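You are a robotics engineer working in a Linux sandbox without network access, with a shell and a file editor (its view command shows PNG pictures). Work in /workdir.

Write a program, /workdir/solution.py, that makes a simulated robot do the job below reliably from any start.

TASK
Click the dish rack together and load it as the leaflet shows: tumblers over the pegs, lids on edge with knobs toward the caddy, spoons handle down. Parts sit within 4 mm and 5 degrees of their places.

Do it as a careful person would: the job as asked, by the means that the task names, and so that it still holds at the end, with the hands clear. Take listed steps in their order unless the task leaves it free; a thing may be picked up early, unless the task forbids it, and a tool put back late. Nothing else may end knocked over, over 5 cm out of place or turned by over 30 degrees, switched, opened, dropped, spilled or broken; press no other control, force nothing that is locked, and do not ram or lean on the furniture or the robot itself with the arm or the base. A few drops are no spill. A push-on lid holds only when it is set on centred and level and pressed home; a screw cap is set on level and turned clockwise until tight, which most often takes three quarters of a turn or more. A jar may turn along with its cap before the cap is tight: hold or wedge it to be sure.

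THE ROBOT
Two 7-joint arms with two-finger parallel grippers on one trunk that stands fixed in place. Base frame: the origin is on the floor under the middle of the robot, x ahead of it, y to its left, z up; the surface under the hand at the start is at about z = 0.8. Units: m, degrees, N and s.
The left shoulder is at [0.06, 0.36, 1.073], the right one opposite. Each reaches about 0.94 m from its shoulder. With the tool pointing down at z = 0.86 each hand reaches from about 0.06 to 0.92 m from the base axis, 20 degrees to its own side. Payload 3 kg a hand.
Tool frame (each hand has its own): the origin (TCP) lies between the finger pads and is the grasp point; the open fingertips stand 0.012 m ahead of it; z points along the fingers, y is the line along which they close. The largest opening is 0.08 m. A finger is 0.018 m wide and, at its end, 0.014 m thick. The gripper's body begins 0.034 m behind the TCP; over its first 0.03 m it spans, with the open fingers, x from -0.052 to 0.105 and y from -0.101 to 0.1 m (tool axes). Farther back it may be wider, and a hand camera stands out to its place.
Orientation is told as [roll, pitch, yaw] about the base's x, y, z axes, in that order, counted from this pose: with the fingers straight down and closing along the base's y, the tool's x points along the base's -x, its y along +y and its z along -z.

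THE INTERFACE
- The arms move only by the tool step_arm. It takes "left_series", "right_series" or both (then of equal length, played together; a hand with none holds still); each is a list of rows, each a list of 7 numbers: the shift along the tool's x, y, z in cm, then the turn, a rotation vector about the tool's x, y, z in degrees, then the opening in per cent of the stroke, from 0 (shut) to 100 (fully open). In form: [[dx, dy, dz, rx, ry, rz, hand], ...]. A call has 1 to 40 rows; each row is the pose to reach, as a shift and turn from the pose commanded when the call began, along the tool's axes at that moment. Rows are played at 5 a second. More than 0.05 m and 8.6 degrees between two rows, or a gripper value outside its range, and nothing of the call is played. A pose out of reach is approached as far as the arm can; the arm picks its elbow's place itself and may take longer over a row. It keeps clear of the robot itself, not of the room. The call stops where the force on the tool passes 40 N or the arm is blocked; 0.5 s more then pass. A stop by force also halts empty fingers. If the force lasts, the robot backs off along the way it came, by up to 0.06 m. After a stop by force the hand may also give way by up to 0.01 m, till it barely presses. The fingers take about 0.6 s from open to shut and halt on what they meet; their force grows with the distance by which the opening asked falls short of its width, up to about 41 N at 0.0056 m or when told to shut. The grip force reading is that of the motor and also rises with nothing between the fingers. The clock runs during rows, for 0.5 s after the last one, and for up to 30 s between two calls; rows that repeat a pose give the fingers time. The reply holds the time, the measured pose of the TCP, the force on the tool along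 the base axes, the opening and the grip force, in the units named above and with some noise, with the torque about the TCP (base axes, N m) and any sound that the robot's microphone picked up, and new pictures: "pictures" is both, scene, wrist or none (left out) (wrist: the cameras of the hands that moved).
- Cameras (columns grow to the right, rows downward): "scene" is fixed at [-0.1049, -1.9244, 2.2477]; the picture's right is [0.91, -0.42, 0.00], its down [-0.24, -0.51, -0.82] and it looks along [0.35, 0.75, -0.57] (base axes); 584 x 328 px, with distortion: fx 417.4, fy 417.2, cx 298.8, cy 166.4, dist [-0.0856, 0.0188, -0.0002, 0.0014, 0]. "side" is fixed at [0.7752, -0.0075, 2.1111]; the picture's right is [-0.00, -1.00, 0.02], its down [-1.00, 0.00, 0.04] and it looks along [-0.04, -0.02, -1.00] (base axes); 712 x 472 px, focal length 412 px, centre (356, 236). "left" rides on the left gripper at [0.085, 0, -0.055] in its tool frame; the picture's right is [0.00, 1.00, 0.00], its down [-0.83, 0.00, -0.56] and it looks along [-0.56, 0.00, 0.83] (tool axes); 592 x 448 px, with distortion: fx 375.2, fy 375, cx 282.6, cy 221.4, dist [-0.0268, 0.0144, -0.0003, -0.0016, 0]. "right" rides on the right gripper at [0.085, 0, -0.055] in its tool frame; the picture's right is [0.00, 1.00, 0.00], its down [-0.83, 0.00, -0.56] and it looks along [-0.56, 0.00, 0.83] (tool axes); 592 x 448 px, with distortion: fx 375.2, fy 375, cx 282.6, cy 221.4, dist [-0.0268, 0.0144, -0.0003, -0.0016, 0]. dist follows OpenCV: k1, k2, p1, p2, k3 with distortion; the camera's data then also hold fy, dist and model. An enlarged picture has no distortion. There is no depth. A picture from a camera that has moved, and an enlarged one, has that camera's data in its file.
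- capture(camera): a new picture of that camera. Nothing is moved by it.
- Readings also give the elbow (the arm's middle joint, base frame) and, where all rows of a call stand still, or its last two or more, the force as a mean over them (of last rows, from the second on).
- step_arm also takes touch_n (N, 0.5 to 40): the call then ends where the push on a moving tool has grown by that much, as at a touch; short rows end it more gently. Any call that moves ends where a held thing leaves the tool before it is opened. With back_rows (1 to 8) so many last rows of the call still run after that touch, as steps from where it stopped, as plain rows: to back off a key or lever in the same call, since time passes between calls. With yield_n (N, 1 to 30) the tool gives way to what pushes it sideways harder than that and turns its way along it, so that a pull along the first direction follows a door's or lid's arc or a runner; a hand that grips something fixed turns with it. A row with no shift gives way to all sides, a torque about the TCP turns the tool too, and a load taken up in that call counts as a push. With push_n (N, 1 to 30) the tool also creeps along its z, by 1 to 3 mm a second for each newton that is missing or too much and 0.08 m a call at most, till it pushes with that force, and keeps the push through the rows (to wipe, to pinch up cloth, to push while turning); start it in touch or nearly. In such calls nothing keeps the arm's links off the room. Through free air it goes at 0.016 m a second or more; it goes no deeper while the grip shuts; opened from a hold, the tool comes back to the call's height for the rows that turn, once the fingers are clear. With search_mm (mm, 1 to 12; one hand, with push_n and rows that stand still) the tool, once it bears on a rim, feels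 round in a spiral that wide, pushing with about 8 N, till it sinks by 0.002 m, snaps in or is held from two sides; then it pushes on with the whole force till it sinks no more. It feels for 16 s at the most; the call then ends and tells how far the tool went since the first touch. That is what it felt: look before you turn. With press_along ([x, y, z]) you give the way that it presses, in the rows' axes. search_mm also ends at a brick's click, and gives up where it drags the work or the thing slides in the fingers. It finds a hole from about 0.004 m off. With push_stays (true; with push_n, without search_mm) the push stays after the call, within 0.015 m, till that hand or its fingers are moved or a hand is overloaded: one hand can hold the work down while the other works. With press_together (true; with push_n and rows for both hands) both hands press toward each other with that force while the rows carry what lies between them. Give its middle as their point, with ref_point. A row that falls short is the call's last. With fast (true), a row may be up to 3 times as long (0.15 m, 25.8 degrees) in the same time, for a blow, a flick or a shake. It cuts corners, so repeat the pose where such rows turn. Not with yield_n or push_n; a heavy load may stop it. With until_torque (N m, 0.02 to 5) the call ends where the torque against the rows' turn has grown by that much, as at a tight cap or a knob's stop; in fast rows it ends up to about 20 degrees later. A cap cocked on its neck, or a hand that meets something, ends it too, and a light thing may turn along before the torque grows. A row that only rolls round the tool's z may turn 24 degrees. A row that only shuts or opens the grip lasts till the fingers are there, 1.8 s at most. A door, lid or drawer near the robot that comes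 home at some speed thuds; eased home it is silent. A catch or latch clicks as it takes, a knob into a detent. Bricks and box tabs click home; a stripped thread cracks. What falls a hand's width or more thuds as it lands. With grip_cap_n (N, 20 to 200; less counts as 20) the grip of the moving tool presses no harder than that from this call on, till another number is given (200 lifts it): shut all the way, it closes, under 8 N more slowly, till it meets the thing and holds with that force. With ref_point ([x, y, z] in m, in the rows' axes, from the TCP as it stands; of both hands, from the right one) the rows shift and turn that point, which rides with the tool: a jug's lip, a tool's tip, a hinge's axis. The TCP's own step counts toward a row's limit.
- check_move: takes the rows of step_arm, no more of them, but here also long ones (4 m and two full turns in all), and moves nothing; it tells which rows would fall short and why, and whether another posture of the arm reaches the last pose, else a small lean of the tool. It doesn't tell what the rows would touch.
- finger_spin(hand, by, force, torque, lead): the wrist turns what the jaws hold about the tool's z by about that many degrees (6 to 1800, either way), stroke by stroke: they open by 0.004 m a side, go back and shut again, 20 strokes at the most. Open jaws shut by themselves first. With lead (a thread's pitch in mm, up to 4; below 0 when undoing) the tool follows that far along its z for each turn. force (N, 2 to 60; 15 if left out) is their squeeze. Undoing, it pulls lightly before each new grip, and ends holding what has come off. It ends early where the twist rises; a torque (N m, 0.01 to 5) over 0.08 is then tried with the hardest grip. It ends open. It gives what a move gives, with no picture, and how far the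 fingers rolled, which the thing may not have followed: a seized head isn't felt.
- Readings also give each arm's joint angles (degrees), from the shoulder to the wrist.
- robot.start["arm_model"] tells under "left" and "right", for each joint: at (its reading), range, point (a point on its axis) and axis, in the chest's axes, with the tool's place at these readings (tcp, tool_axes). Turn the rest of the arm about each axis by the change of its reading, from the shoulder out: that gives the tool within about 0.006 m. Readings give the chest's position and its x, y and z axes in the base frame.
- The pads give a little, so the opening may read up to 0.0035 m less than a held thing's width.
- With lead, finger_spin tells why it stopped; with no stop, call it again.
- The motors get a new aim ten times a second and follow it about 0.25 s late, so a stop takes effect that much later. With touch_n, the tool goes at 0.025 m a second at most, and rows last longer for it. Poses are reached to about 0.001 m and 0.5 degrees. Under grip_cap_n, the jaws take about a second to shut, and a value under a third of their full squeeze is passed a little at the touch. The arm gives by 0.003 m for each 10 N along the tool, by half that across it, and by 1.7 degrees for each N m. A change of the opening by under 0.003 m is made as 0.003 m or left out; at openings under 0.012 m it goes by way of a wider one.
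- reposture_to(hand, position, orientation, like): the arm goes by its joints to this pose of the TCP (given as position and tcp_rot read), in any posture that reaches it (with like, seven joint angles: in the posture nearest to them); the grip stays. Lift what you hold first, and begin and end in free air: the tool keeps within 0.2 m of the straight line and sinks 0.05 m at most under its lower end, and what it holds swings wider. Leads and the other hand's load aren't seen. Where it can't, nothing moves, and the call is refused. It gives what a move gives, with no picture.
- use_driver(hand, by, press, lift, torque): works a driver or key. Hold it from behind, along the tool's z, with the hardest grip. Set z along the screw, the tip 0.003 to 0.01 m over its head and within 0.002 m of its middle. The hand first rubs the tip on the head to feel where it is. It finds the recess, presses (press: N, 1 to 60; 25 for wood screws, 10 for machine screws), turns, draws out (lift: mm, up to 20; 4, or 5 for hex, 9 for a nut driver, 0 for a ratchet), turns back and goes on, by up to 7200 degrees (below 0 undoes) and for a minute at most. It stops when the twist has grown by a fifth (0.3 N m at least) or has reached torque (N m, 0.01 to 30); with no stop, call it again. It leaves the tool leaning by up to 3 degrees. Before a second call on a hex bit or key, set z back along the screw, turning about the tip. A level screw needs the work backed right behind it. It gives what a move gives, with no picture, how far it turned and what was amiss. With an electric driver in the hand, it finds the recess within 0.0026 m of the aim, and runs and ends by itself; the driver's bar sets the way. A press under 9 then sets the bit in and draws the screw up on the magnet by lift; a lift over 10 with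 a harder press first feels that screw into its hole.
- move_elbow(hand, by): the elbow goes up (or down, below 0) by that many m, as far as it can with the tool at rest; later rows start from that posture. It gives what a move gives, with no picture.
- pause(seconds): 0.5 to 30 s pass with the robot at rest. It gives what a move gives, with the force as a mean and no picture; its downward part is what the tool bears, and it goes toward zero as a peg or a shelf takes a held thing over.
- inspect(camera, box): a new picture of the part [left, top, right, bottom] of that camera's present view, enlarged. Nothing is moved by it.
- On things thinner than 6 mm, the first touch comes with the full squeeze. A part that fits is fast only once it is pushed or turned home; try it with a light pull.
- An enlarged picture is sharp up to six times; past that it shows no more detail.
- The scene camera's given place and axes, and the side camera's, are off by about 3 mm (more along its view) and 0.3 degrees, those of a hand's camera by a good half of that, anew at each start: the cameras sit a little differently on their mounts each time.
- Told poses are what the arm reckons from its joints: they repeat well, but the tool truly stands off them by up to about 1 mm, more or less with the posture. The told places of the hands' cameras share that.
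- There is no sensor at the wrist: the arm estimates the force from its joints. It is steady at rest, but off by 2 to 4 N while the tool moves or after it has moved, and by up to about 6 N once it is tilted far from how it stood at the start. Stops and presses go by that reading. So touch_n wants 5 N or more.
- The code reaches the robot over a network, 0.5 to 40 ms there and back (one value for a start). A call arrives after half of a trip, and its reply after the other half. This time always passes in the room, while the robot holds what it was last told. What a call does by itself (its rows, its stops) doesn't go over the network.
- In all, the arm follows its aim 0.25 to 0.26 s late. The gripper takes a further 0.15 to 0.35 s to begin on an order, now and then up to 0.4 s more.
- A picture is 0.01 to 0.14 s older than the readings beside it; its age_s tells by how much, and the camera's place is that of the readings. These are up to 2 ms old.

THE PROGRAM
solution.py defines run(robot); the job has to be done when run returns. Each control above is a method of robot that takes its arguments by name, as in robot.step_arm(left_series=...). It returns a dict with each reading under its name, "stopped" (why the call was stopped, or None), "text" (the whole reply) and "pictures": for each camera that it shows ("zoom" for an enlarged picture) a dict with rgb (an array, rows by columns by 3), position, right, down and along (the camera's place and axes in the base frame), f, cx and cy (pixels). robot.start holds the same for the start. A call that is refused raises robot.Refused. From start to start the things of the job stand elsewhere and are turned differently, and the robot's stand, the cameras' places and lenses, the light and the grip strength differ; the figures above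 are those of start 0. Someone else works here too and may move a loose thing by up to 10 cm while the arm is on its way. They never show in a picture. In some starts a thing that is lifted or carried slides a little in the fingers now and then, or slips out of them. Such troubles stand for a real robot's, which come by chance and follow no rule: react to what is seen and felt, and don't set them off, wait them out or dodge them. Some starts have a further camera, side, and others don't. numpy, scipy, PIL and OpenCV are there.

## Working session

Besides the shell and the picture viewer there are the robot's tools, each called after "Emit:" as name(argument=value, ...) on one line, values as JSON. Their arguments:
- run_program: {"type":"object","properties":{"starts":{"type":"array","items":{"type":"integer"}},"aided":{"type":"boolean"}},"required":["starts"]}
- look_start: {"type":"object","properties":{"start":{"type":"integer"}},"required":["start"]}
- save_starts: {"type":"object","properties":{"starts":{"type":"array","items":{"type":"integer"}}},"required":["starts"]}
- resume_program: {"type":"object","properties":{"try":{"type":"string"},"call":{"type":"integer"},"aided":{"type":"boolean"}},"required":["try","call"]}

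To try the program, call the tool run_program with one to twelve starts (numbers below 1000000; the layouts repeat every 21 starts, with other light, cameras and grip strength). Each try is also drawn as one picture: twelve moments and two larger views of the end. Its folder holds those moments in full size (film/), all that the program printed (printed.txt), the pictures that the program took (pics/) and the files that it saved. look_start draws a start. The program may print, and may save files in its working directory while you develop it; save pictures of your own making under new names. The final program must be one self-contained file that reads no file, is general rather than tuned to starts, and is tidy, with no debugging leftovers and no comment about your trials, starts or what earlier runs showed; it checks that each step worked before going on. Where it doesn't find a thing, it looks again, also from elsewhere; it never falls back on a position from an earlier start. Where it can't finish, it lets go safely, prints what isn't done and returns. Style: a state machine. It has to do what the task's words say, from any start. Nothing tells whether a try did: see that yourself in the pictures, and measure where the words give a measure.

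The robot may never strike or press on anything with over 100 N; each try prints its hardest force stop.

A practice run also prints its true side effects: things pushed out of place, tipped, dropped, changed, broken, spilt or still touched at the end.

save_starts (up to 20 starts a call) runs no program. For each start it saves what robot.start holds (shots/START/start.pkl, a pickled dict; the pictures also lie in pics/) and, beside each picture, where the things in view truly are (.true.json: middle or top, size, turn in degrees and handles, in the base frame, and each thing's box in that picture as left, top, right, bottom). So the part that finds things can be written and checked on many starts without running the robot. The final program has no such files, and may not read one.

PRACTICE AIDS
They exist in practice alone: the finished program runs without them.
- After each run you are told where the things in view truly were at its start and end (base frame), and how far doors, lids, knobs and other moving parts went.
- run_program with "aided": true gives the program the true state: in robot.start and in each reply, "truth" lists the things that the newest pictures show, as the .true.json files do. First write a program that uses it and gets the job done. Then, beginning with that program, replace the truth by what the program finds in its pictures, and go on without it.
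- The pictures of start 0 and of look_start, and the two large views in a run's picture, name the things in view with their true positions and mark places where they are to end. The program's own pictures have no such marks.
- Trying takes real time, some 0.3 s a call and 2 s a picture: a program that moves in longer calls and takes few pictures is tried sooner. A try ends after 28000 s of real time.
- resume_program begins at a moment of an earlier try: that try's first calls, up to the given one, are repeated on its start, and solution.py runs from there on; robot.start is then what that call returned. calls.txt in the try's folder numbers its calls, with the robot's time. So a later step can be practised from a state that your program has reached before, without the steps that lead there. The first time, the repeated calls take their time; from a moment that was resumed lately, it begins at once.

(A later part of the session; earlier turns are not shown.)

```bash
cd /workdir && cat src/30_kin.py src/40_arm.py
```

```text
# ---------------------------------------------------------------- arm model

def balls(radius, xs, ys, zs):
    return np.array([(x, y, z, radius) for x in xs for y in ys for z in zs], float) / 1000


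FINGER = np.vstack([balls(5, (-4, 4), (5, 9), (7, -1, -9)), balls(10, (0,), (12,), (-18,)),
                    balls(12, (0,), (14,), (-28,))])
PALM = np.vstack([balls(21, (0,), range(-80, 81, 20), (-55, -84)), balls(8, (-12, 12), range(-92, 93, 23), (-42,)),
                  balls(13, (-40,), (-6, 6), (-55, -68)), balls(21, (93,), (0,), (-64,)),
                  balls(15, (70,), (0,), (-78,)), balls(15, (46,), (0,), (-88,)),
                  balls(46, (0,), (0,), (-130, -165, -210, -250)), balls(28, (0,), (62,), (-130,)),
                  balls(28, (-15,), (-65,), (-125,))])
CAMERA = pose(0.085, 0, -0.055, ry=-34.2) @ pose(rz=90)
HAND = np.vstack([FINGER, FINGER * (1, -1, 1, 1), PALM])
SPREAD = np.outer(np.repeat([0.5, -0.5, 0], [len(FINGER), len(FINGER), len(PALM)]), (0, 1, 0))


def hand_balls(T, opening):
    """Centres and radii of balls that fill the gripper, its camera and the wrist."""
    return carry(T, HAND[:, :3] + SPREAD * np.asarray(opening)[..., None, None]), HAND[:, 3]


class Chain:
    """Kinematics of one arm, for many postures at once."""

    def __init__(self, model, chest):
        self.at = np.array(model["at"], float)
        self.low, self.high = np.array(model["range"], float).T
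        self.points = carry(chest, model["point"])
        self.axes = unit(np.array(model["axis"]) @ chest[:3, :3].T)
        self.tcp = np.eye(4)
        self.tcp[:3, :3] = Rotation.from_matrix(np.array(model["tool_axes"]).T).as_matrix()
        self.tcp[:3, 3] = model["tcp"]
        self.tcp = chest @ self.tcp
        self.cross = np.array([np.cross(np.eye(3), axis) for axis in self.axes])
        self.shoulder = self.points[0]

    def forward(self, q):
        """Tool poses, and the point and axis of every joint."""
        turn = np.radians(np.atleast_2d(q) - self.at)
        R, p = np.tile(np.eye(3), (len(turn), 1, 1)), np.zeros((len(turn), 3))
        points, axes = np.empty((len(turn), 7, 3)), np.empty((len(turn), 7, 3))
        for j, K in enumerate(self.cross):
            points[:, j], axes[:, j] = R @ self.points[j] + p, R @ self.axes[j]
            a = turn[:, j, None, None]
            R = R @ (np.eye(3) + np.sin(a) * K + (1 - np.cos(a)) * (K @ K))
            p = points[:, j] - R @ self.points[j]
        T = np.tile(np.eye(4), (len(turn), 1, 1))
        T[:, :3, :3], T[:, :3, 3] = R @ self.tcp[:3, :3], R @ self.tcp[:3, 3] + p
        return T, points, axes

    def link_balls(self, q):
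        _, p, a = self.forward(q)
        forearm = a[:, 4] * ((p[:, 3] - p[:, 4]) * a[:, 4]).sum(1, keepdims=True)
        centres = [p[:, 1] + share * (p[:, 2] - p[:, 1]) for share in (0.3, 0.65, 1.0)]
        for side in (-0.055, 0.055):
            centres += [p[:, 3] + side * a[:, 3]] + [p[:, 4] + side * a[:, 5] + share * forearm for share in (0, 0.18)]
        centres += [p[:, 4] + share * forearm for share in (0, 0.36, 0.54, 0.72, 0.9)]
        return np.stack(centres, 1), np.full(len(centres), 0.072)

    def linearise(self, targets, q):
        T, points, axes = self.forward(q)
        turn = Rotation.from_matrix(targets[:, :3, :3] @ T[:, :3, :3].swapaxes(1, 2)).as_rotvec()
        error = np.c_[targets[:, :3, 3] - T[:, :3, 3], 0.25 * turn]
        return error, np.concatenate([np.cross(axes, T[:, None, :3, 3] - points), 0.25 * axes], 2)

    def awkward(self, q):
        """The cost of nearing joint limits or a dropped elbow, and its slope."""
        over, under = np.exp((q - self.high) / 14), np.exp((self.low - q) / 14)
        weight = np.array([0, 0, 0.6, 0, 0.15, 0, 0]) / 90 ** 2
        return (3 * (over + under) + weight * q * q).sum(1), 3 * (over - under) / 14 + 2 * weight * q

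    def solve(self, targets, q, steps=5, relax=0):
        """Postures for the tool poses, going on from q, and their costs (infinite where they fail)."""
        for step in range(steps + relax):
            error, J = self.linearise(targets, q)
            error *= 0.1 / np.maximum(norm(error, axis=1, keepdims=True), 0.1)
            drift = np.clip(-15 * self.awkward(q)[1], -0.15, 0.15) * (step < relax)
            error -= (drift[:, None] @ J)[:, 0]
            damping = (3e-3 if step < relax / 2 else 2e-5) * np.eye(6)
            move = (J @ np.linalg.solve(J.swapaxes(1, 2) @ J + damping, error[..., None]))[..., 0] + drift
            q = np.clip(q + np.degrees(np.clip(move, -0.5, 0.5)), self.low + 4, self.high - 4)
        error, J = self.linearise(targets, q)
        agility = np.sqrt(np.abs(np.linalg.eigvalsh(J.swapaxes(1, 2) @ J)[:, 0]))
        cost = self.awkward(q)[0] + (0.03 / (agility + 1e-6)) ** 2
        return q, np.where((norm(error, axis=1) < 5e-4) & (agility > 0.02), cost, np.inf)

    def postures(self, targets):
        """Several solutions for each tool pose, as arrays over poses and seeds."""
        seeds = np.array([(0, 20, elbow, 100, -elbow, 70, roll) for elbow in (-35, 35) for roll in (-150, -45, 60)],
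                         float)
        q = np.tile(seeds, (len(targets), 1, 1))
        wrist = targets[:, :3, 3] - 0.2 * targets[:, :3, 2] - self.shoulder
        q[..., 0] = self.axes[0, 2] * np.degrees(np.arctan2(wrist[:, 1:2], wrist[:, :1])) - 0.8 * seeds[:, 2]
        q, cost = self.solve(np.repeat(targets, len(seeds), 0), q.reshape(-1, 7), relax=24)
        return q.reshape(len(targets), -1, 7), cost.reshape(len(targets), -1)


# ---------------------------------------------------------------- planning and moving

class Cell:
    """The robot, its latest readings and what is known to stand on the table."""

    def __init__(self, robot):
        self.robot = robot
        self.reading = robot.start
        self.things = []
        self.arms = [Arm(self, side) for side in ("left", "right")]

    def call(self, control, **arguments):
        """Use a control of the robot and keep track of the load."""
        self.reading = getattr(self.robot, control)(**arguments)
        for arm in self.arms:
            if arm.load:
                arm.load.T = arm.T @ arm.held
                if arm.width < 0.002 or "left the tool" in (self.reading.get("stopped") or ""):
                    name, arm.load = arm.load.kind.name, None
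                    raise Trouble(f"the {name} has left the hand")
        return self.reading

    def gaps(self, centres, radii, skip=(), floor=True):
        """The smallest gap to the room and its things, for each set of balls."""
        gap = np.minimum(LEFT_WALL - centres[..., 1], BACK_WALL - centres[..., 0])
        if floor:
            gap = np.minimum(gap, centres[..., 2] - TABLE)
        within = np.max(radii) + 0.04
        low, high = centres.reshape(-1, 3).min(0) - within, centres.reshape(-1, 3).max(0) + within
        for thing in self.things:
            corners = carry(thing.T, thing.kind.solid.corners)
            if thing not in skip and (corners.max(0) > low).all() and (corners.min(0) < high).all():
                gap = np.minimum(gap, thing.kind.solid.distance(carry(inv(thing.T), centres), within))
        return np.minimum((gap - radii).min(-1), 0.04)

    def touching(self, thing):
        skin = carry(thing.T, thing.kind.solid.skin)
        return [other for other in self.things if other.kind.solid.distance(carry(inv(other.T), skin), 0.01).min() < 0.004]

    def room(self, thing, places):
        """How far the thing would stay from all else and from the table's edge, standing at each place."""
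        skin = carry(places, thing.kind.solid.skin)
        edge = np.minimum(skin[..., 0] - TABLE_FRONT, TABLE_LEFT - skin[..., 1]).min(-1)
        return np.minimum(self.gaps(skin, 0.0, [thing], floor=False), edge)


@dataclass
class Visit:
    """The straight way of the empty hand from a grip to its hover, and the hover postures without and with load."""
    way: np.ndarray
    q_empty: np.ndarray
    q_loaded: np.ndarray


class Arm:
    def __init__(self, cell, side):
        start = cell.robot.start
        chest = pose(*start["chest position"])
        chest[:3, :3] = np.array(start["chest axes"]).T
        self.cell, self.side = cell, side
        self.chain = Chain(start["arm_model"][side], chest)
        self.home = np.array([-24 if side == "left" else -40, -45, 0, 135, 0, 80, 0], float)
        self.opening = 0.08
        self.load, self.held = None, None
        self.mount, self.table_tone = np.eye(4), np.zeros(3, np.float32)

    def read(self, name):
        return np.array(self.cell.reading[f"{self.side}_{name}"], float)

    @property
    def T(self):
        return pose(*self.read("position"), *self.read("tcp_rot")) @ pose(ry=180)

    @property
    def q(self):
        return self.read("joint angles")

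    @property
    def width(self):
        return float(self.read("grip_width"))

    @property
    def other(self):
        return next(arm for arm in self.cell.arms if arm is not self)

    def body(self, q):
        """Balls that fill the arm in these postures."""
        hand, links = hand_balls(self.chain.forward(q)[0], self.width), self.chain.link_balls(q)
        return np.concatenate([hand[0], links[0]], 1), np.r_[hand[1], links[1]]

    def gaps(self, q):
        """How far the arm and its load stay from everything, the other arm included, in each posture."""
        centres, radii = self.body(q)
        if self.load:
            skin = carry(self.chain.forward(q)[0] @ self.held, self.load.kind.solid.skin)
            centres, radii = np.concatenate([centres, skin], 1), np.r_[radii, np.zeros(skin.shape[1])]
        theirs, sizes = (part[..., 2 * len(FINGER)::2, :] if part.ndim == 3 else part[2 * len(FINGER)::2]
                         for part in self.other.body(self.other.q))
        between = cdist(centres.reshape(-1, 3), theirs[0]) - sizes
        between = (between.min(1).reshape(len(centres), -1) - radii).min(1) - 0.02
        return np.minimum(self.cell.gaps(centres, radii, skip=[self.load]), between)

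    # -- choosing grips

    def visits(self, thing, grips, places):
        """Costs and visits for every grip at every place of the thing, which may rub on what it touches there."""
        cell, solid, lift = self.cell, thing.kind.solid, thing.kind.lift
        touching = cell.touching(Thing(thing.kind, places[0]))
        shape = (len(grips), len(places))
        places = np.tile(places, (len(grips), 1, 1))
        contact = places @ np.repeat([grip.T for grip in grips], shape[1], 0)
        opening, width = np.repeat([(grip.opening, grip.width) for grip in grips], shape[1], 0).T
        cost = np.full(len(contact), np.inf)
        found = np.full(len(contact), None)
        wrist = contact[:, :3, 3] - 0.21 * contact[:, :3, 2]
        live = np.flatnonzero((norm(wrist - self.chain.shoulder, axis=1) < 0.82) & (contact[:, 2, 2] < 0.1))

        def hand_gap(way):
            gap = np.full(len(live), np.inf)
            for share in (0, 0.15, 0.35, 0.65, 1):
                centres, radii = hand_balls(shifted(contact[live], share * way), opening[live])
                own = solid.distance(carry(inv(places[live]), centres), 0.06) - radii
                gap = np.minimum(gap, np.where(own.min(1) > 0, cell.gaps(centres, radii, [thing]), -1))
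            return gap

        if len(live):
            ways = thing.kind.hover * np.stack([np.tile((0, 0, 1), (len(live), 1)), -contact[live, :3, 2]])
            gaps = np.stack([hand_gap(way) for way in ways])
            pick = (gaps[1] > gaps[0] + 0.001).astype(int), np.arange(len(live))
            clear = gaps[pick] > 0.001
            live, way, gap = live[clear], ways[pick][clear], gaps[pick][clear]
        if len(live):
            q, costs = self.chain.postures(contact[live])
            links = cell.gaps(*self.chain.link_balls(q.reshape(-1, 7)), [thing]).reshape(costs.shape)
            costs = costs + np.where(links > 0.005, np.exp(-links / 0.015), np.inf)
            q, total, ends = q[np.arange(len(q)), costs.argmin(1)], costs.min(1), []
            for offset in (way, np.array([0, 0, lift])):
                end = q
                for share in (0.5, 1):
                    end, extra = self.chain.solve(shifted(contact[live], share * offset), end)
                    total = total + 0.15 * extra
                ends.append(end)
            for share in (0.2, 0.6, 1):
                gap = np.minimum(gap, cell.gaps(*hand_balls(raised(contact[live], share * lift), width[live]), [thing]))
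                skin = carry(raised(places[live], share * lift), solid.skin)
                total[cell.gaps(skin, 0.0, [thing, *touching], floor=False) < 0.001] = np.inf
            cost[live] = total + np.where(gap > 0.001, 3 * np.exp(-gap / 0.005), np.inf)
            for k, n in enumerate(live):
                found[n] = Visit(way[k], ends[0][k], ends[1][k])
        return cost.reshape(shape), found.reshape(shape)

    def fits(self, T):
        """Whether the hand has room at a nearby pose, and reaches it."""
        room = self.cell.gaps(*hand_balls(T[None], self.width), [self.load])[0]
        return room > -0.002 and np.isfinite(self.chain.solve(T[None], self.q[None], steps=10)[1][0])

    # -- moving

    def passable(self, a, b, margin):
        """Whether the joints can go straight from one posture to another; a coarse test comes first."""
        for count in (5, int(np.abs(b - a).max() / 2.5) + 4):
            q = np.linspace(a, b, count)
            tcp = self.chain.forward(q)[0][:, :3, 3]
            straight = np.linspace(tcp[0], tcp[-1], count)
            if norm(tcp - straight, axis=1).max() > 0.16 or tcp[:, 2].min() < straight[:, 2].min() - 0.04:
                return False
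            gaps, away = self.gaps(q), norm(np.stack([q - a, q - b]), axis=2)
            if (gaps < np.minimum(margin, (gaps[[0, -1], None] - 0.002 + 0.0005 * away).min(0))).any():
                return False
        return True

    def waypoints(self, goal, seed):
        """Free postures for a way to the goal: shifted and turned by shares at several heights, and some at random."""
        shares = [(k / 4, k / 4) for k in range(5)] + [(0.5, 0), (1, 0), (1, 0.33), (1, 0.67), (0, 1)]
        shift, turn, height = np.array([(*pair, z) for z in np.arange(0, 0.27, 0.044) for pair in shares]).T[..., None]
        q = self.q + turn * (goal - self.q)
        T = self.chain.forward(q)[0]
        up = np.einsum("nij,nj->ni", T[:, :3, :3], unit((1 - turn) * T[0, 2, :3] + turn * T[4, 2, :3]))
        T[:, :3, :3] = Rotation.from_rotvec(np.cross(up, (0, 0, 1))).as_matrix() @ T[:, :3, :3]
        pivots = carry(T, [carry(self.held, self.load.kind.solid.middle) if self.load else np.zeros(3)])[:, 0]
        T = shifted(T, (1 - shift) * pivots[0] + shift * pivots[4] + height * (0, 0, 1) - pivots)
        q = self.chain.solve(T, q, steps=12)[0]
        rng = np.random.default_rng(seed)
        scattered = rng.normal(rng.dirichlet(np.ones(3), 40) @ np.array([q[40], q[44], self.home]), 12)
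        q = np.clip([*np.delete(q, (0, 4), 0), *scattered], self.chain.low + 4, self.chain.high - 4)
        return q[self.gaps(q) > 0.012]

    def route(self, goal, barred):
        """Postures to pass on the way to the goal, by a lazy search; a load is kept low and over the table."""
        if not barred and not self.load and self.passable(self.q, goal, 0.025):
            return [goal]
        nodes = np.array([self.q, goal, *self.waypoints(goal, len(barred))])
        tcp = self.chain.forward(nodes)[0][:, :3, 3]
        risk = ((tcp[:, 2] - TABLE + 3 * np.maximum(0.5 - tcp[:, 0], 0)) / 0.12) ** 2 * bool(self.load)
        for margin in (0.012 if self.load else 0.025, 0.006):
            length = (cdist(nodes, nodes) + 20) * (1 + risk + risk[:, None])
            for a, b in barred:
                length[np.ix_(norm(nodes - a, axis=1) < 3, norm(nodes - b, axis=1) < 3)] = 0
            checked = set()
            for _ in range(600):
                before = dijkstra(length, indices=0, return_predecessors=True)[1]
                path = [1]
                while path[0] > 0:
                    path.insert(0, before[path[0]])
                if path[0] < 0:
                    break
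                legs = [leg for leg in zip(path, path[1:]) if leg not in checked]
                blocked = next((leg for leg in legs if not self.passable(*nodes[list(leg)], margin)), None)
                if blocked is None:
                    return list(nodes[path[1:]])
                checked.update(legs[:legs.index(blocked)])
                length[blocked] = 0
        raise Trouble(f"the {self.side} arm finds no free way")

    def travel(self, goal):
        """Go to a posture through free air."""
        if self.gaps(goal)[0] < 0:
            raise Trouble(f"there is no room for the {self.side} arm")
        barred = []
        while np.abs(self.q - goal).max() > 0.5:
            if len(barred) > 5:
                raise Trouble(f"the {self.side} arm refuses every way")
            for q in self.route(goal, barred):
                T = self.chain.forward(q)[0][0]
                try:
                    reply = self.cell.call("reposture_to", hand=self.side, position=T[:3, 3].tolist(),
                                           orientation=roll_pitch_yaw(T), like=q.tolist())
                except self.cell.robot.Refused:
                    barred.append((self.q, q))
                    break
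                if reply["stopped"]:
                    raise Trouble(f"the {self.side} arm was stopped: {reply['stopped']}")
            else:
                return

    def step(self, step, pace=0.04, hold=0, **options):
        """Move by a six-vector in the tool's axes from the commanded pose."""
        count = math.ceil(max(norm(step[:3]) / pace, norm(step[3:]) / (3 * pace), 1e-3))
        count = min(count, 40 - hold)
        rows = [[*(100 * step[:3] * share), *np.degrees(step[3:] * share), 1250 * self.opening]
                for share in np.minimum(np.arange(1, count + hold + 1) / count, 1)]
        options.setdefault("pictures", "none")
        return self.cell.call("step_arm", **{f"{self.side}_series": np.array(rows).tolist()}, **options)

    def line(self, target, **options):
        return self.step(untwist(inv(self.T) @ target), **options)

    def nudge(self, offset, **options):
        return self.step(np.r_[np.asarray(offset) @ self.T[:3, :3], 0, 0, 0], **options)

    def back_out(self, distance):
        """If the hand is close to something, draw it up or, where that is freer and it is empty, back."""
        if self.gaps(self.q)[0] < 0.015:
            ways = distance * np.array([(0, 0, 1)] + ([] if self.load else [-self.T[:3, 2]]))
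            room = [self.cell.gaps(*hand_balls(shifted(np.array([self.T] * 4), np.outer((0.1, 0.3, 0.6, 1), way)),
                                               self.width)).min() for way in ways]
            self.nudge(ways[np.argmax(room)], pace=0.02)

    def set_jaws(self, opening, **options):
        self.opening = opening
        return self.step(np.zeros(6), **options)

    # -- looking

    def look(self):
        picture = self.cell.robot.capture(camera=self.side)["pictures"][self.side]
        own, theirs = hand_balls(self.T, self.width), self.other.body(self.other.q)
        fingers = 2 * len(FINGER)
        return View(picture, self, (np.vstack([own[0][:fingers], theirs[0][0]]), np.r_[own[1][:fingers], theirs[1]]))

    def sight(self, eyes, points):
        """For each eye, the share of the points that are hidden neither by this arm nor by a thing."""
        centres, radii = self.body(self.q)
        shares = []
        for eye in eyes:
            rays, balls = points - eye, centres[0] - eye
            nearest = np.clip(rays @ balls.T / (rays * rays).sum(1, keepdims=True), 0, 1)[..., None] * rays[:, None]
            seen = (norm(nearest - balls, axis=2) > radii).all(1)
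            for thing in self.cell.things:
                seen[seen] = ~thing.hides(eye, points[seen])
            shares.append(seen.mean())
        return np.array(shares)

    def viewpoint(self, target, stances):
        """The best posture to look at a point from; stances are (distance, azimuth, elevation, roll, handicap)."""
        cameras = np.array([pose(*target, ry=90 + elevation, rz=azimuth) @ pose(z=-distance, rz=90 + roll)
                            for distance, azimuth, elevation, roll, _ in stances])
        q, cost = self.chain.postures(cameras @ inv(CAMERA))
        cost = (cost + np.array(stances)[:, 4:] + np.abs(q - self.q).max(-1) / 400).ravel()
        for k in np.argsort(cost)[:np.isfinite(cost).sum()]:
            if self.gaps(q.reshape(-1, 7)[k])[0] > 0.02:
                return q.reshape(-1, 7)[k]
        return None
```

```bash
cd /workdir && cat src/50_job.py
```

```text
# ---------------------------------------------------------------- choosing moves

DETOUR_COST = 1.5


@dataclass
class Move:
    """Which arm takes a thing with which grip, and where it leaves it."""
    cost: float
    arm: Arm
    thing: Thing
    grip: Grip
    start: np.ndarray
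    take: Visit
    end: np.ndarray
    leave: Visit


def moves(arm, thing, grips, starts, ends):
    """The cheapest move of one arm to each end that it can reach."""
    found = []
    take_cost, takes = arm.visits(thing, grips, starts)
    usable = np.flatnonzero(np.isfinite(take_cost).any(1))
    if not len(usable):
        return found
    leave_cost, leaves = arm.visits(thing, [grips[g] for g in usable], ends)
    for e in np.flatnonzero(np.isfinite(leave_cost).any(0)):
        found.append(min((Move(take_cost[g, s] + leave_cost[k, e] + grips[g].cost
                               + (np.abs(takes[g, s].q_loaded - leaves[k, e].q_loaded).max() / 100) ** 2,
                               arm, thing, grips[g], starts[s], takes[g, s], ends[e], leaves[k, e])
                          for k, g in enumerate(usable) if np.isfinite(leave_cost[k, e])
                          for s in np.flatnonzero(np.isfinite(take_cost[g]))), key=lambda move: move.cost))
    return found


def cheapest(cell, thing, goals, handicap=None):
    """The best move of either arm that brings the thing to one of the goals, or None."""
    kind = thing.kind
    found = [move for arm in cell.arms
             for move in moves(arm, thing, kind.grips, kind.alike([thing.T]), kind.alike(goals))]
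    for move in found:
        move.cost += handicap(move.end) if handicap else 0
    return min(found, key=lambda move: move.cost, default=None)


def parking(cell, thing):
    """Free places on the table, the roomiest and nearest to both arms first."""
    places = np.array([pose(x, y, TABLE, rz=yaw) @ rest.T for x in np.arange(0.46, 1.0, 0.025)
                       for y in np.arange(-0.28, 0.45, 0.025) for rest in thing.kind.rests
                       for yaw in range(0, rest.yaws[-1] + 1, 30)])
    room = np.concatenate([cell.room(thing, some) for some in np.array_split(places, 60)])
    order = np.argsort(norm(places[:, :2, 3] - (0.62, 0.1), axis=1) - 10 * room)
    return places[order[room[order] > 0.012]]


def by_way_of_table(cell, thing, goals):
    """The first of two moves that bring a thing to a goal by setting it down in between, with the cost of both."""
    kind = thing.kind

    def costs(far_ends, places):
        """What the cheapest move costs between the far ends and each place."""
        least = np.full(len(places), np.inf)
        for arm in cell.arms:
            far = arm.visits(thing, kind.grips, kind.alike(far_ends))[0].min(1) + [grip.cost for grip in kind.grips]
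            usable = np.flatnonzero(np.isfinite(far))
            if len(usable) and len(places):
                near = arm.visits(thing, [kind.grips[g] for g in usable], kind.alike(places))[0] + far[usable, None]
                least = np.minimum(least, near.reshape(len(usable), len(places), -1).min((0, 2)))
        return least

    places, best = parking(cell, thing), (np.inf, None)
    batch = 4000 // (len(kind.grips) * len(kind.twins))
    for k in range(0, len(places), batch):
        some = places[k:k + batch]
        total = costs(goals, some)
        total[np.isfinite(total)] += costs([thing.T], some[np.isfinite(total)])
        best = min(best, (total.min(), some[total.argmin()]), key=lambda pair: pair[0])
        if best[0] < 6 + k / batch:
            break
    move = None if best[1] is None else cheapest(cell, thing, [best[1]])
    return move and replace(move, cost=best[0] + DETOUR_COST)


def rack_places(cell, base):
    """Where the base can stand so that the arms reach every seat, and a handicap for such a pose."""
    def handicap(T):
        return (((T[0, 3] - 0.76) / 0.02) ** 2 + ((T[1, 3] + 0.1) / 0.06) ** 2 + (wrap(heading(T), 180) / 8) ** 2
                + 4 * math.exp(-cell.room(base, T[None])[0] / 0.012))

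    places = np.array([pose(x, y, TABLE, rz=yaw) for x in np.arange(0.73, 0.805, 0.01)
                       for y in np.arange(-0.22, 0.01, 0.01) for yaw in range(-12, 13, 4)])
    places = places[cell.room(base, places) > 0.004]
    if not len(places):
        raise Trouble("there is no room for the rack")
    return sorted(places, key=handicap)[:12], handicap


# ---------------------------------------------------------------- the job

SURVEY = {
    "left": [((0.50, 0.38), 0.46, 0, 72, 0), ((0.86, 0.33), 0.50, 10, 60, 180), ((0.83, 0.08), 0.50, -25, 58, 0),
             ((0.52, 0.02), 0.44, -80, 68, 0), ((0.56, 0.20), 0.46, 0, 86, 0), ((0.68, 0.36), 0.44, 35, 66, 60)],
    "right": [((0.52, -0.62), 0.46, 0, 72, 0), ((0.80, -0.55), 0.48, -10, 60, 180), ((0.83, -0.18), 0.50, 25, 58, 0),
              ((0.52, -0.15), 0.44, 80, 68, 0), ((0.56, -0.40), 0.46, 0, 86, 0), ((0.62, -0.60), 0.44, -60, 66, 0)],
}
SEARCH_ORDER = (BASE, BASKET, SMALL_LID, LARGE_LID, SPOON, CADDY, PANEL, TUMBLER)
STANDING_SLACK = (0.004, 0.004, 0.0005, 0.3, 0.3, 3)
HELD_SLACK = (0.003, 0.0012, 0.003, 1, 5, 1)
RACK_SLACK = (0.003, 0.003, 0.0012, 0.2, 0.2, 0.8)
SEATED_SLACK = (0.002, 0.002, 0.001, 2, 2, 2)
GROPES = np.array([(0, 0, 0), (0, 0, 0), (0, 1.5, 0), (0, -1.5, 0), (1.5, 0, 0), (-1.5, 0, 0)]) / 1000
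MOST_ATTEMPTS, MOST_SURVEYS, MOST_TROUBLES = 7, 16, 20


class Job:
    """The state machine: each state is a method that returns the next one, or None at the end."""

    def __init__(self, robot):
        self.cell = Cell(robot)
        self.seats = leaflet()
        self.move = self.entry = self.last_seen = None
        self.parks = self.in_doubt = False
        self.surveys = self.troubles = self.jams = 0

    def run(self):
        state = self.survey
        while state:
            try:
                state = state()
            except (Trouble, self.cell.robot.Refused) as trouble:
                print(f"{state.__name__}: {trouble}")
                self.troubles += 1
                state = self.recover if self.troubles < MOST_TROUBLES else self.finish
                if self.troubles > MOST_TROUBLES + 2:
                    break
        undone = [seat.name for seat in self.seats if not seat.thing]
        print("Not done: " + ", ".join(undone) if undone else "The rack is clicked together and loaded.")

    # -- states

    def survey(self):
        """Look over the table with both hands and find the parts whose places aren't known."""
        cell, views = self.cell, self.tour()
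        if not self.surveys:
            balance(views, cell.arms)
            calibrate(views, cell.arms)
        if self.in_doubt:
            cell.things = [*self.find(MAT), *self.find(STAND), *self.find(HOLDER), *self.rack]
        self.surveys, self.in_doubt = self.surveys + 1, False
        if self.rack:
            frame = [thing for thing in self.rack if thing.kind in (BASE, PANEL, BASKET)]
            match, = fit(views, [Guess(frame, LYING_SLACK)], cell.things, reach=0.016)
            if match.support > 0.4:
                self.shift_rack(match.move)
        scan = Scan(views, cell.things)
        cell.things = scan.known
        if not self.find(MAT):
            scan.find_furnishings()
        for kind in SEARCH_ORDER:
            scan.find(kind, self.missing(kind), [*kind.rests, *(kind.falls if self.troubles else ())])
        panels = [panel.T for panel in self.loose(PANEL)]
        if len(panels) == 2 and not self.find(HOLDER) and apart(*panels)[0] < 0.08:
            cell.things.append(Thing(HOLDER, pose(*sum(panels)[:2, 3] / 2, TABLE, rz=heading(panels[0]))))
        if self.seat.carrier and self.missing(self.seat.kind):
            self.search_seat(views)
        complete = self.find(MAT) and not any(self.missing(kind) for kind in SEARCH_ORDER)
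        return self.choose if complete or self.surveys % 3 == 0 else self.survey

    def choose(self):
        """Plan a move that brings a thing to the next empty seat, or nearer to it."""
        cell, seat = self.cell, self.seat
        self.move, self.jams = None, 0
        if seat is None or seat.attempts >= MOST_ATTEMPTS or self.surveys > MOST_SURVEYS:
            return self.finish
        loose = self.loose(seat.kind)
        if self.in_doubt or not loose:
            return self.survey
        seat.attempts += 1
        if seat.carrier:
            base = self.rack[0].T
            self.shift_rack(pose(*base[:2, 3], TABLE, rz=heading(base)) @ inv(base))
            goals, handicap = [seat.T @ entry for entry in seat.entries], seat.handicap
        else:
            goals, handicap = rack_places(cell, loose[0])
        loose.sort(key=lambda thing: norm(thing.middle - goals[0][:3, 3]))
        direct = next(filter(None, (cheapest(cell, thing, goals, handicap) for thing in loose)), None)
        detour = by_way_of_table(cell, loose[0], goals) if not direct or seat.carrier and direct.cost > 6.5 else None
        self.move = min(filter(None, (direct, detour)), key=lambda move: move.cost, default=None)
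        if self.move is None:
            raise Trouble(f"no arm can bring a {seat.kind.name} to its seat")
        self.parks = self.move is detour
        self.entry = seat.carrier and inv(seat.T) @ self.move.end
        return self.approach

    def approach(self):
        """Close in on the thing, checking on the way that it is still there."""
        move, arm, thing = self.move, self.move.arm, self.move.thing
        thing.T = move.start
        arm.other.travel(arm.other.home)
        if arm.opening < 0.08:
            arm.set_jaws(0.08)
        arm.travel(move.take.q_empty)
        self.locate(STANDING_SLACK)
        arm.opening = move.grip.opening
        stopped = arm.line(shifted(thing.T @ move.grip.T, 0.35 * move.take.way), pace=0.03)["stopped"]
        if not stopped:
            match = settle([arm.look()], thing, self.cell.things, STANDING_SLACK)
            if match.support < 0.25:
                raise Trouble(f"the {thing.kind.name} is no longer where it was")
            thing.T = move.start = match.move @ thing.T
            stopped = arm.line(thing.T @ move.grip.T, touch_n=10)["stopped"]
        if stopped and apart(arm.T, thing.T @ move.grip.T)[0] > 0.004:
            raise Trouble(f"the hand met something on its way to the {thing.kind.name}")
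        return self.grasp

    def grasp(self):
        """Shut the jaws and lift the thing."""
        move, arm, thing = self.move, self.move.arm, self.move.thing
        arm.set_jaws(0.0)
        if abs(arm.width - move.grip.width) > 0.0035:
            raise Trouble(f"the jaws missed the {thing.kind.name}")
        arm.load, arm.held = thing, inv(arm.T) @ thing.T
        for height, pace in ((0.01, 0.01), (thing.kind.lift - 0.01, 0.03)):
            if arm.nudge((0, 0, height), pace=pace)["stopped"]:
                raise Trouble(f"the {thing.kind.name} didn't come up")
        return self.carry

    def carry(self):
        """Take the thing to the hover over its new place."""
        self.move.arm.travel(self.move.leave.q_loaded)
        return self.align if self.bound_for_rack else self.set_down

    def set_down(self):
        """Stand the thing on the table."""
        move, arm = self.move, self.move.arm
        try:
            self.measure([arm.look()])
        except Trouble:
            if not self.in_doubt:
                raise
        arm.line(raised(move.end, 0.025) @ inv(arm.held), pace=0.02)
        arm.line(raised(move.end, -0.004) @ inv(arm.held), pace=0.003, touch_n=7)
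        arm.load, move.thing.T = None, move.end
        return self.release

    def align(self):
        """Bring the thing just over its seat, measuring both with the cameras of the two hands."""
        arm, load = self.move.arm, self.move.thing
        skin = carry(load.T, load.kind.solid.skin)
        near = np.vstack([carry(thing.T, thing.kind.solid.skin) for thing in self.landmarks()])
        self.post_watcher((load.middle + carry(self.move.end, load.kind.solid.middle)) / 2,
                          near[np.argsort(cdist(near, skin).min(1))[:40]])
        for _ in range(2):
            self.measure([arm.look(), arm.other.look()])
            if not arm.fits(self.goal @ inv(arm.held)):
                raise Trouble(f"the {load.kind.name} has slid too far in the fingers")
            arm.line(raised(self.goal, load.kind.depth + 0.011) @ inv(arm.held), pace=0.02)
        return self.insert

    def insert(self):
        """Lower the thing into its seat; a panel is pressed till it clicks."""
        arm, seat = self.move.arm, self.seat
        reply = arm.line(self.goal @ inv(arm.held), touch_n=8)
        short = arm.load.T[2, 3] - self.goal[2, 3]
        if short > 0.01:
            if self.jams + 1 == len(GROPES):
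                raise Trouble(f"the {seat.kind.name} doesn't go into its seat")
            self.jams += 1
            arm.nudge((0, 0, seat.kind.lift - short), pace=0.02)
            return self.align
        if seat.kind is PANEL:
            for _ in range(16):
                if "snap" in reply["text"]:
                    break
                reply = arm.nudge((0, 0, -0.002), hold=1)
            arm.nudge((0, 0, 0.0003 * max(arm.read("force")[2], 0)))
        arm.load, self.move.thing.T = None, seat.T
        return self.release

    def release(self):
        """Let go and draw the hand back."""
        move, arm = self.move, self.move.arm
        arm.set_jaws(move.grip.opening)
        arm.nudge(move.leave.way, pace=0.025)
        arm.set_jaws(0.08)
        return self.choose if self.in_doubt else self.check

    def check(self):
        """See where the thing has come to rest, and count the seat as filled if it is there."""
        arm, seat, thing = self.move.arm, self.seat, self.move.thing
        if self.bound_for_rack:
            self.match([arm.look(), arm.other.look()], [seat.T @ lean for lean in seat.leans],
                       STANDING_SLACK if seat.kind is TUMBLER else SEATED_SLACK)
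            if seat.takes(thing):
                seat.thing = thing
        else:
            self.locate(LYING_SLACK)
            if not self.parks:
                seat.thing, thing.T = thing, thing.T @ pose(rz=180 * (thing.T[0, 0] < 0))
        return self.choose

    def recover(self):
        """Back the hand out of what went wrong; what it still holds goes back to where it was taken."""
        self.in_doubt = True
        if self.move:
            move, arm = self.move, self.move.arm
            self.last_seen = move.thing.middle[:2]
            if arm.load:
                arm.back_out(arm.load.kind.lift)
                arm.other.travel(arm.other.home)
                move.end, move.leave, self.parks = move.start, move.take, True
                return self.carry
            arm.set_jaws(max(move.grip.opening, arm.opening))
            arm.back_out(0.1)
        return self.choose

    def finish(self):
        """Lower what is still held till it rests, let go, and take both hands away."""
        for arm in sorted(self.cell.arms, key=lambda arm: arm.T[2, 3]):
            if arm.load:
                for _ in range(4):
                    if arm.nudge((0, 0, -0.15), touch_n=7)["stopped"]:
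                        break
                arm.load = None
                arm.set_jaws(self.move.grip.opening)
                arm.back_out(0.1)
            arm.travel(arm.home)

    # -- helpers of the states

    @property
    def seat(self):
        """The first empty seat."""
        return next((seat for seat in self.seats if not seat.thing), None)

    @property
    def rack(self):
        return [seat.thing for seat in self.seats if seat.thing]

    @property
    def bound_for_rack(self):
        return self.seat.carrier and not self.parks

    @property
    def goal(self):
        """Where the load is to go; after a jam, a little to one side."""
        return shifted(self.seat.T @ self.entry, GROPES[self.jams])

    def find(self, kind):
        return [thing for thing in self.cell.things if thing.kind is kind]

    def loose(self, kind):
        return [thing for thing in self.find(kind) if thing not in self.rack]

    def missing(self, kind):
        return sum(seat.kind is kind for seat in self.seats) - len(self.find(kind))

    def shift_rack(self, move):
        for thing in self.rack:
            thing.T = move @ thing.T

    def landmarks(self):
        """The things by which the seat is told."""
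        further = {TUMBLER: PANEL, BASKET: PANEL, SPOON: BASKET}.get(self.seat.kind)
        return [self.seat.carrier.thing] + [thing for thing in self.rack if thing.kind is further]

    def tour(self):
        """Pictures of the whole table, taken from above all that may stand on it."""
        cell, seat, known = self.cell, self.seat, self.cell.things
        for arm in sorted(cell.arms, key=lambda arm: arm.T[2, 3]):
            arm.travel(arm.home)
        cell.things = [Thing(UNSEEN, pose(z=TABLE)), *self.rack, *([Thing(seat.kind, seat.T)] if seat.carrier else [])]
        try:
            return [view for arm in cell.arms for view in self.sweep(arm)]
        finally:
            cell.things = known

    def sweep(self, arm):
        """One hand's pictures of its half of the table and of where a thing was lost, from new sides each time."""
        arm.set_jaws(0.08)
        swing = (0, 25, -25)[self.surveys % 3]
        closer = [] if self.last_seen is None else [(self.last_seen, 0.4, azimuth, 68, 0) for azimuth in (-50, 50)]
        for spot, distance, azimuth, elevation, roll in SURVEY[arm.side] + closer:
            q = arm.viewpoint((*spot, TABLE), [(distance + more, azimuth + swing, elevation, roll + turn,
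                                                abs(turn) / 30 + 10 * more)
                                               for turn in (0, -30, 30, -60, 60) for more in (0, 0.06, 0.12)])
            if q is not None:
                arm.travel(q)
                yield arm.look()
        arm.travel(arm.home)

    def search_seat(self, views):
        """A thing that isn't on the table may have ended in the seat after all."""
        seat = self.seat
        things = [Thing(seat.kind, seat.T @ lean) for lean in seat.leans]
        matches = [fit(views, [Guess([thing], SEATED_SLACK)], self.cell.things)[0] for thing in things]
        thing, match = max(zip(things, matches), key=lambda pair: pair[1].support)
        if match.support > 0.7 * seat.kind.proof:
            thing.T = match.move @ thing.T
            self.cell.things.append(thing)
            if seat.takes(thing):
                seat.thing = thing

    def post_watcher(self, target, points=()):
        """Send the free hand to where it sees the thing of the move, and these points, from another side."""
        arm, thing = self.move.arm, self.move.thing
        skin = carry(thing.T, thing.kind.solid.skin)
        points = np.array([*points, *skin[::max(len(skin) // 40, 1)]]) + (0, 0, 0.003)
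        reach = 0.3 + norm(thing.kind.solid.high - thing.kind.solid.low) / 4
        stances = np.array([(reach + more, azimuth, elevation, 0, 6 * more) for more in (0, 0.1)
                            for azimuth in range(-120, 121, 20) for elevation in (20, 35, 50)], float)
        rays = np.array([pose(ry=90 + elevation, rz=azimuth)[:3, 2] for _, azimuth, elevation, _, _ in stances])
        own = unit(target - (arm.T @ CAMERA)[:3, 3])
        stances[:, 4] += 2 * (rays @ own) ** 2 - 10 * arm.sight(target - stances[:, :1] * rays, points)
        q = arm.other.viewpoint(target, stances)
        if q is not None:
            arm.other.travel(q)

    def locate(self, slack):
        """Find the thing of the move anew from the hand over it and, if that leaves a doubt, from the other hand."""
        arm, thing = self.move.arm, self.move.thing
        views = [arm.look()]
        match = settle(views, thing, self.cell.things, slack)
        if match.support > 0.2 and match.weakest < 0.33:
            self.post_watcher(thing.middle)
            match = settle(views + [arm.other.look()], thing, self.cell.things, slack, views[0])
            arm.other.travel(arm.other.home)
        if match.weakest < 0.22:
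            raise Trouble(f"the {thing.kind.name} is no longer where it was")
        thing.T = match.move @ thing.T

    def match(self, views, poses, slack, frame=None):
        """Fit the thing of the move, trying these poses in turn, and with it the rack if it is bound there."""
        thing, tries = self.move.thing, []
        others = [other for other in self.cell.things if other is not thing]
        rack = [Guess(self.landmarks(), RACK_SLACK)] if self.bound_for_rack else []

        def attempt(T):
            found, *marks = fit(views, [Guess([Thing(thing.kind, T)], slack, frame), *rack], others, views[0])
            T = found.move @ T
            merit = found.support + sum(mark.support for mark in marks) / 3 - apart(poses[0], T)[1] / 100
            tries.append((-merit, len(tries), T, found.support, marks))
            return found.support > 0.8

        if not any(attempt(T) for T in poses):
            attempt(min(tries)[2])
        *_, T, support, marks = min(tries)
        if support < 0.3:
            raise Trouble(f"the {thing.kind.name} isn't seen where it should be")
        thing.T = T
        for mark in marks:
            if mark.support < 0.28:
                raise Trouble("the rack is no longer where it was")
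            self.shift_rack(mark.move)

    def measure(self, views):
        """Find how the load sits in the hand, however it has slid."""
        arm = self.move.arm
        self.match(views, [arm.T @ pose(ry=slide) @ arm.held for slide in (0, -5, 5, -10, 10)], HELD_SLACK, arm.T)
        arm.held = inv(arm.T) @ arm.load.T


def run(robot):
    Job(robot).run()
```

```bash
cd /workdir && cat dev/wrap.py dev/rec.py dev/crop.py dev/refind.py dev/why.py dev/e22.py dev/sub.py mk.sh; ls runs | tail -30
```

```text
# ================= development wrapper (not part of the final program)
import os as _os, pickle as _pickle, time as _time, zlib as _zlib, traceback as _tb
RESUME = None
_os.makedirs('rec', exist_ok=True)
_log = open('log.txt', 'w')
def LOG(*a): _log.write(' '.join(str(x) for x in a) + '\n'); _log.flush()
def R1(v, k=1000): return '[' + ' '.join('%.1f' % (x * k) for x in v) + ']'
KINDS = {k.name: k for k in list(globals().values()) if isinstance(k, Kind)}
KINDS['mat with the leaflet behind it'] = MAT
class Spy:
    def __init__(s, robot): s._r = robot; s.start = robot.start; s.Refused = robot.Refused; s.n = 0; s.truth = []; s.t = 0
    def __getattr__(s, name):
        def f(**kw):
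            try: l = getattr(s._r, name)(**kw)
            except s.Refused as e:
                LOG('  REFUSED', name, str(e)[:300]); raise
            s.n += 1; s.t = l.get('time_s', s.t)
            if 'truth' in l and l.get('pictures'): s.truth = l['truth']
            h = kw.get('hand') or ('left' if 'left_series' in kw else 'right' if 'right_series' in kw else None)
            if h:
                extra = [x[:200] for x in l['text'].split('\n') if not x.startswith(('left_', 'right_', 'chest', 'time_s', 'pictures', 'left joints', 'right joints', 'stops so far', 'truth'))]
                LOG(f"  #{s.n} t={l['time_s']} {h[0]} {name[:4]} p={l[h+'_position']} r={l[h+'_tcp_rot']} F={l[h+'_force']} w={l[h+'_grip_width']}", *extra)
                if any('heard' in x and 'snap' not in x for x in extra): print(f'  #{s.n}', *[x[:40] for x in extra])
            return l
        return f
_look = Arm.look
def look(self):
    v = _look(self); v.n = self.cell.robot.n; v.truth = self.cell.robot.truth; v.tool = self.T; return v
Arm.look = look
def pack(v):
    d = dict(v.__dict__); d['arm'] = v.arm.side; d['tone'] = v.arm.table_tone; d['mount'] = v.arm.mount
    d['robot_depth'] = _zlib.compress(v.robot_depth.astype(np.float16).tobytes()); d['rgb'] = cv2.imencode('.png', v.rgb)[1]; return d
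_fit, _seen, TAG = fit, set(), ['']
def fit(views, guesses, others=(), exact=None, **kw):
    out = _fit(views, guesses, others, exact, **kw)
    if TAG[0] != 'survey':
        if views[0].n not in _seen:
            _seen.add(views[0].n)
            _pickle.dump(dict(views=[pack(v) for v in views], guesses=[([(t.kind.name, t.T) for t in g.things], g.slack, g.frame) for g in guesses],
                              others=[(t.kind.name, t.T) for t in others if all(t not in g.things for g in guesses)], exact=exact is not None),
                         open(f'rec/{views[0].n:04d}_{TAG[0]}_{guesses[0].things[0].kind.name.split()[-1]}.pkl', 'wb'))
        txt = []
        for g, m in zip(guesses, out):
            d = untwist(inv(g.frame) @ m.move @ g.frame); txt.append(f'{g.things[0].kind.name} {R1(d[:3])} {R1(d[3:], 57.3)} s={m.support:.2f} n={int(100*m.weakest)}')
        LOG(f'    fit@{views[0].n}', TAG[0], ' | '.join(txt))
    return out
_Scan = Scan
class Scan(_Scan):
    def __init__(s, views, *a, **k):
        _pickle.dump(dict(views=[pack(v) for v in views], guesses=[], others=[(t.kind.name, t.T) for t in a[0]], exact=False), open(f'rec/{views[0].n:04d}_survey.pkl', 'wb'))
        _Scan.__init__(s, views, *a, **k)
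class DevJob(Job):
    def note(s, *a): print(*a); LOG(*a)
    def save(s):
        c = s.cell
        _pickle.dump(dict(things=[(t.kind.name, t.T) for t in c.things], seats=[c.things.index(x.thing) if x.thing else None for x in s.seats],
                          arms=[(a.mount, a.table_tone, a.opening) for a in c.arms], start={k: v for k, v in s.start0.items() if k != 'pictures'}),
                     open(f'rec/state{c.robot.n:04d}.pkl', 'wb'))
for _name in [n for n, f in vars(Job).items() if callable(f) and n in 'survey choose approach grasp carry set_down align insert release check recover put_aside inspect finish'.split()]:
    def _wrap(name):
        def state(s):
            TAG[0] = name; LOG('STATE', name, s.seat.name if s.seat else '')
            if name == 'choose': s.save()
            t = _time.time()
            seat = s.seat
            try: nxt = getattr(Job, name)(s)
            except Trouble as e: LOG('TROUBLE', e); print(f'#{s.cell.robot.n}', s.seat.name if s.seat else '', end=' '); raise
            if name == 'survey': s.note('survey', s.surveys, 'missing', [k.name for k in SEARCH_ORDER if sum(t.kind is k for t in s.cell.things) < sum(x.kind is k for x in s.seats)]); LOG(*[f'{t.kind.name}{R1(t.middle)}{heading(t.T):.0f}' for t in s.cell.things])
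            if name == 'choose' and s.move and nxt == s.approach:
                m = s.move; s.head = f"#{s.cell.robot.n} {s.seat.name}{' PARK' if s.parks else ''} {m.arm.side[0]}{[g is m.grip for g in m.thing.kind.grips].index(True)}/{m.cost:.0f}"; LOG(s.head, R1(m.thing.middle), R1(m.end[:3, 3]))
            if name == 'check':
                th = s.move.thing
                if seat.carrier and not s.parks:
                    d = carry(inv(seat.carrier.thing.T), th.middle) - carry(seat.offset, th.kind.solid.middle)
                    (LOG if seat.thing else s.note)(s.head, R1(d), '%.1f' % seat.miss(th)[1], '' if seat.thing else 'REJECTED')
                else: LOG(s.head, R1(th.middle[:2]), '%.0f' % heading(th.T))
            if name == 'insert' and nxt == s.align: s.note(f'#{s.cell.robot.n} jam', seat.name)
            return nxt
        state.__name__ = name
        return state
    setattr(DevJob, _name, _wrap(_name))
def run(robot):
    spy = Spy(robot); t0 = _time.time()
    if RESUME:
        d = _pickle.load(open(RESUME, 'rb')); spy.start = d['start']; spy.n = int(RESUME[-8:-4])
    job = DevJob(spy); job.start0 = spy.start
    if RESUME:
        c = job.cell; c.reading = robot.start; c.things = [Thing(KINDS[k], T) for k, T in d['things']]
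        for x, k in zip(job.seats, d['seats']): x.thing = None if k is None else c.things[k]
        if not job.find(STAND): c.things.append(Thing(STAND, job.find(MAT)[0].T @ pose(0.29, 0.34)))
        for a, v in zip(c.arms, d['arms']): a.mount, a.table_tone, a.opening = v
        job.surveys = 1; first = job.survey
        def once(): del job.survey; return job.choose
        job.survey = once
    job.run()
    print('calls', spy.n, 'sim', spy.t, 'real %.0f' % (_time.time() - t0))
exec(open('/workdir/dev/fake.py').read())
import zlib,os
KINDS={k.name:k for k in list(globals().values()) if isinstance(k,Kind)}
KINDS['mat with the leaflet behind it'] = MAT
class A: pass
def loadrec(path):
    d=pickle.load(open(path,'rb')); arms={}; views=[]
    for p in d['views']:
        v=View.__new__(View); v.__dict__.update(p)
        a=arms.setdefault(p['arm'],A()); a.side=p['arm']; a.mount=p['mount']; a.table_tone=p['tone']; v.arm=a
        v.rgb=cv2.imdecode(p['rgb'],1); v.robot_depth=np.frombuffer(zlib.decompress(p['robot_depth']),np.float16).reshape(v.height,v.width).astype(np.float32); views.append(v)
    guesses=[Guess([Thing(KINDS[k],T) for k,T in th],sl,fr) for th,sl,fr in d['guesses']]
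    return views,guesses,[Thing(KINDS[k],T) for k,T in d['others']],views[0] if d['exact'] else None
def R1(v,k=1000): return '['+' '.join('%.1f'%(x*k) for x in v)+']'
def show(paths,out='v/rec.png',cols=2,scale=0.6,refit=True):
    ims=[]
    for path in paths:
        views,gs,others,exact=loadrec(path); ms=fit(views,gs,others,exact)
        ths=[Thing(t.kind,(m.move if refit else np.eye(4))@t.T) for g,m in zip(gs,ms) for t in g.things]
        for v in views:
            im=overlay(v,[(t.kind,t.T,others+[o for o in ths if o is not t]) for t in ths])[...,::-1].copy()
            cv2.putText(im,os.path.basename(path)[:-4]+' '+v.arm.side+' '+' '.join('%.2f'%m.support for m in ms),(8,30),0,1,(0,255,255),2); ims.append(cv2.resize(im,None,fx=scale,fy=scale,interpolation=cv2.INTER_AREA))
    while len(ims)%cols: ims.append(ims[0]*0)
    cv2.imwrite(out,np.vstack([np.hstack(ims[i:i+cols]) for i in range(0,len(ims),cols)]))
if __name__=='__main__' and sys.argv[0].endswith('rec.py'):
    run_,cols,scale,*ns=sys.argv[1:]
    show([glob.glob(f'/workdir/runs/{run_}_*/rec/{int(n):04d}_*')[0] for n in ns],cols=int(cols),scale=float(scale))
exec(open('/workdir/dev/rec.py').read())
def crops(path, point, half=0.09, size=200):
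    views,_,_,_=loadrec(path); out=[]
    for v in views:
        if v.sees(np.array([point]))[0]:
            uv=v.project(np.array([point]))[0]; z=v.local(np.array([point]))[0,2]; r=half*v.focal[0]/z
            M=np.array([[size/2/r,0,size/2-uv[0]*size/2/r],[0,size/2/r,size/2-uv[1]*size/2/r]])
            out.append(cv2.warpAffine(v.rgb,M,(size,size),flags=cv2.INTER_CUBIC)[...,::-1])
    return out
def grid(ims,cols,out):
    while len(ims)%cols: ims.append(ims[0]*0)
    cv2.imwrite(out,np.vstack([np.hstack(ims[i:i+cols]) for i in range(0,len(ims),cols)]))
exec(open('/workdir/dev/crop.py').read())
def need(kind): return sum(s.kind is kind for s in leaflet())
def refind(path, verbose=(), drop=()):
    views,_,known,_=loadrec(path); known=[t for t in known if t.kind not in drop]; t=time.time(); scan=Scan(views,known)
    if not any(x.kind is MAT for x in known): scan.find_furnishings()
    n0=len(scan.known)
    for kind in SEARCH_ORDER:
        n=need(kind)-sum(x.kind is kind for x in scan.known)
        if kind in verbose:
            for r in [*kind.rests,*kind.falls]: print('  cand',kind.name,[(round(float(s),2),R1(carry(T,kind.solid.middle))) for s,T in sorted(scan.candidates(kind,r),key=lambda p:-p[0])[:n+3]])
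        scan.find(kind,n,[*kind.rests,*kind.falls])
    miss=[k.name for k in SEARCH_ORDER if need(k)>sum(x.kind is k for x in scan.known)]
    odd=[x for x in scan.known[n0:] if min(angle(x.T[2,:3],r.T[2,:3]) for r in x.kind.rests)>4]
    print(path[5:],'%.0fs'%(time.time()-t),'missing',miss,[(x.kind.name,R1(x.middle),R1(x.T[:3,2],1),round(fit(views,[Guess([x],LYING_SLACK)],scan.known)[0].support,2)) for x in odd])
    return views,scan
exec(open('dev/fake.py').read()); exec(open('dev/top.py').read())
kinds={k.name:k for k in list(globals().values()) if isinstance(k,Kind)}
def stuck(n):
    d=pickle.load(open(f'sv/{n}.pkl','rb'))
    class R: start=d['start']
    cell=Cell(R); cell.things=[Thing(kinds[k],T) for k,T in pickle.load(open(f'/tmp/stuck{n}.pkl','rb'))]
    return cell
def of(cell,k): return [t for t in cell.things if t.kind is k]
def why(cell,arm,th,g,place):
    T=place@g.T; out=[]
    for name,way in (('up',np.array([0,0,.1])),('back',-.1*T[:3,2])):
        worst=min(((t.kind.solid.distance(carry(inv(t.T),c[0]),0.1)-r).min(),t.kind.name[:6],sh) for sh in (0,.15,.35,.65,1) for c,r in [hand_balls(shifted(T,sh*way)[None],g.opening)] for t in [x for x in cell.things if x is not th]+[Thing(th.kind,place)])
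        out.append(f'{name} {worst[0]*1000:.0f} {worst[1]} {worst[2]}')
    q,c=arm.chain.postures(T[None]); links=cell.gaps(*arm.chain.link_balls(q[0]),[th])
    return ' | '.join(out)+f" | wrist {norm(T[:3,3]-0.21*T[:3,2]-arm.chain.shoulder):.2f} ik {c.min():.1f} links {links[c[0].argmin()]*1000:.0f}"
RESUME='/workdir/runs/028_start5/rec/state0132.pkl'
_init=DevJob.__init__
def _i(s,r): _init(s,r); s.troubles=1; s.in_doubt=True
DevJob.__init__=_i
def sub(path, a, b):
    s=open(path).read(); assert s.count(a)==1, (path,s.count(a),a); open(path,'w').write(s.replace(a,b))
def between(path, a, b, new):
    s=open(path).read(); i=s.index(a); j=s.index(b,i); open(path,'w').write(s[:i]+new+s[j:])
H,S,P,V,K,A,J=['/workdir/src/'+x for x in ('00_head.py','10_shapes.py','15_parts.py','20_vision.py','30_kin.py','40_arm.py','50_job.py')]
#!/bin/bash
cat src/*.py "$@" > solution.py
026_start2
026_start4
026_start6
027_start10
028_start11
028_start12
028_start13
028_start15
028_start16
028_start17
028_start18
028_start3
028_start5
028_start7
028_start8
028_start9
029_start5
030_start5
031_start0
031_start1
031_start19
031_start20
031_start23
031_start25
031_start26
031_start31
031_start35
031_start6
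031_start7
031_start8
```

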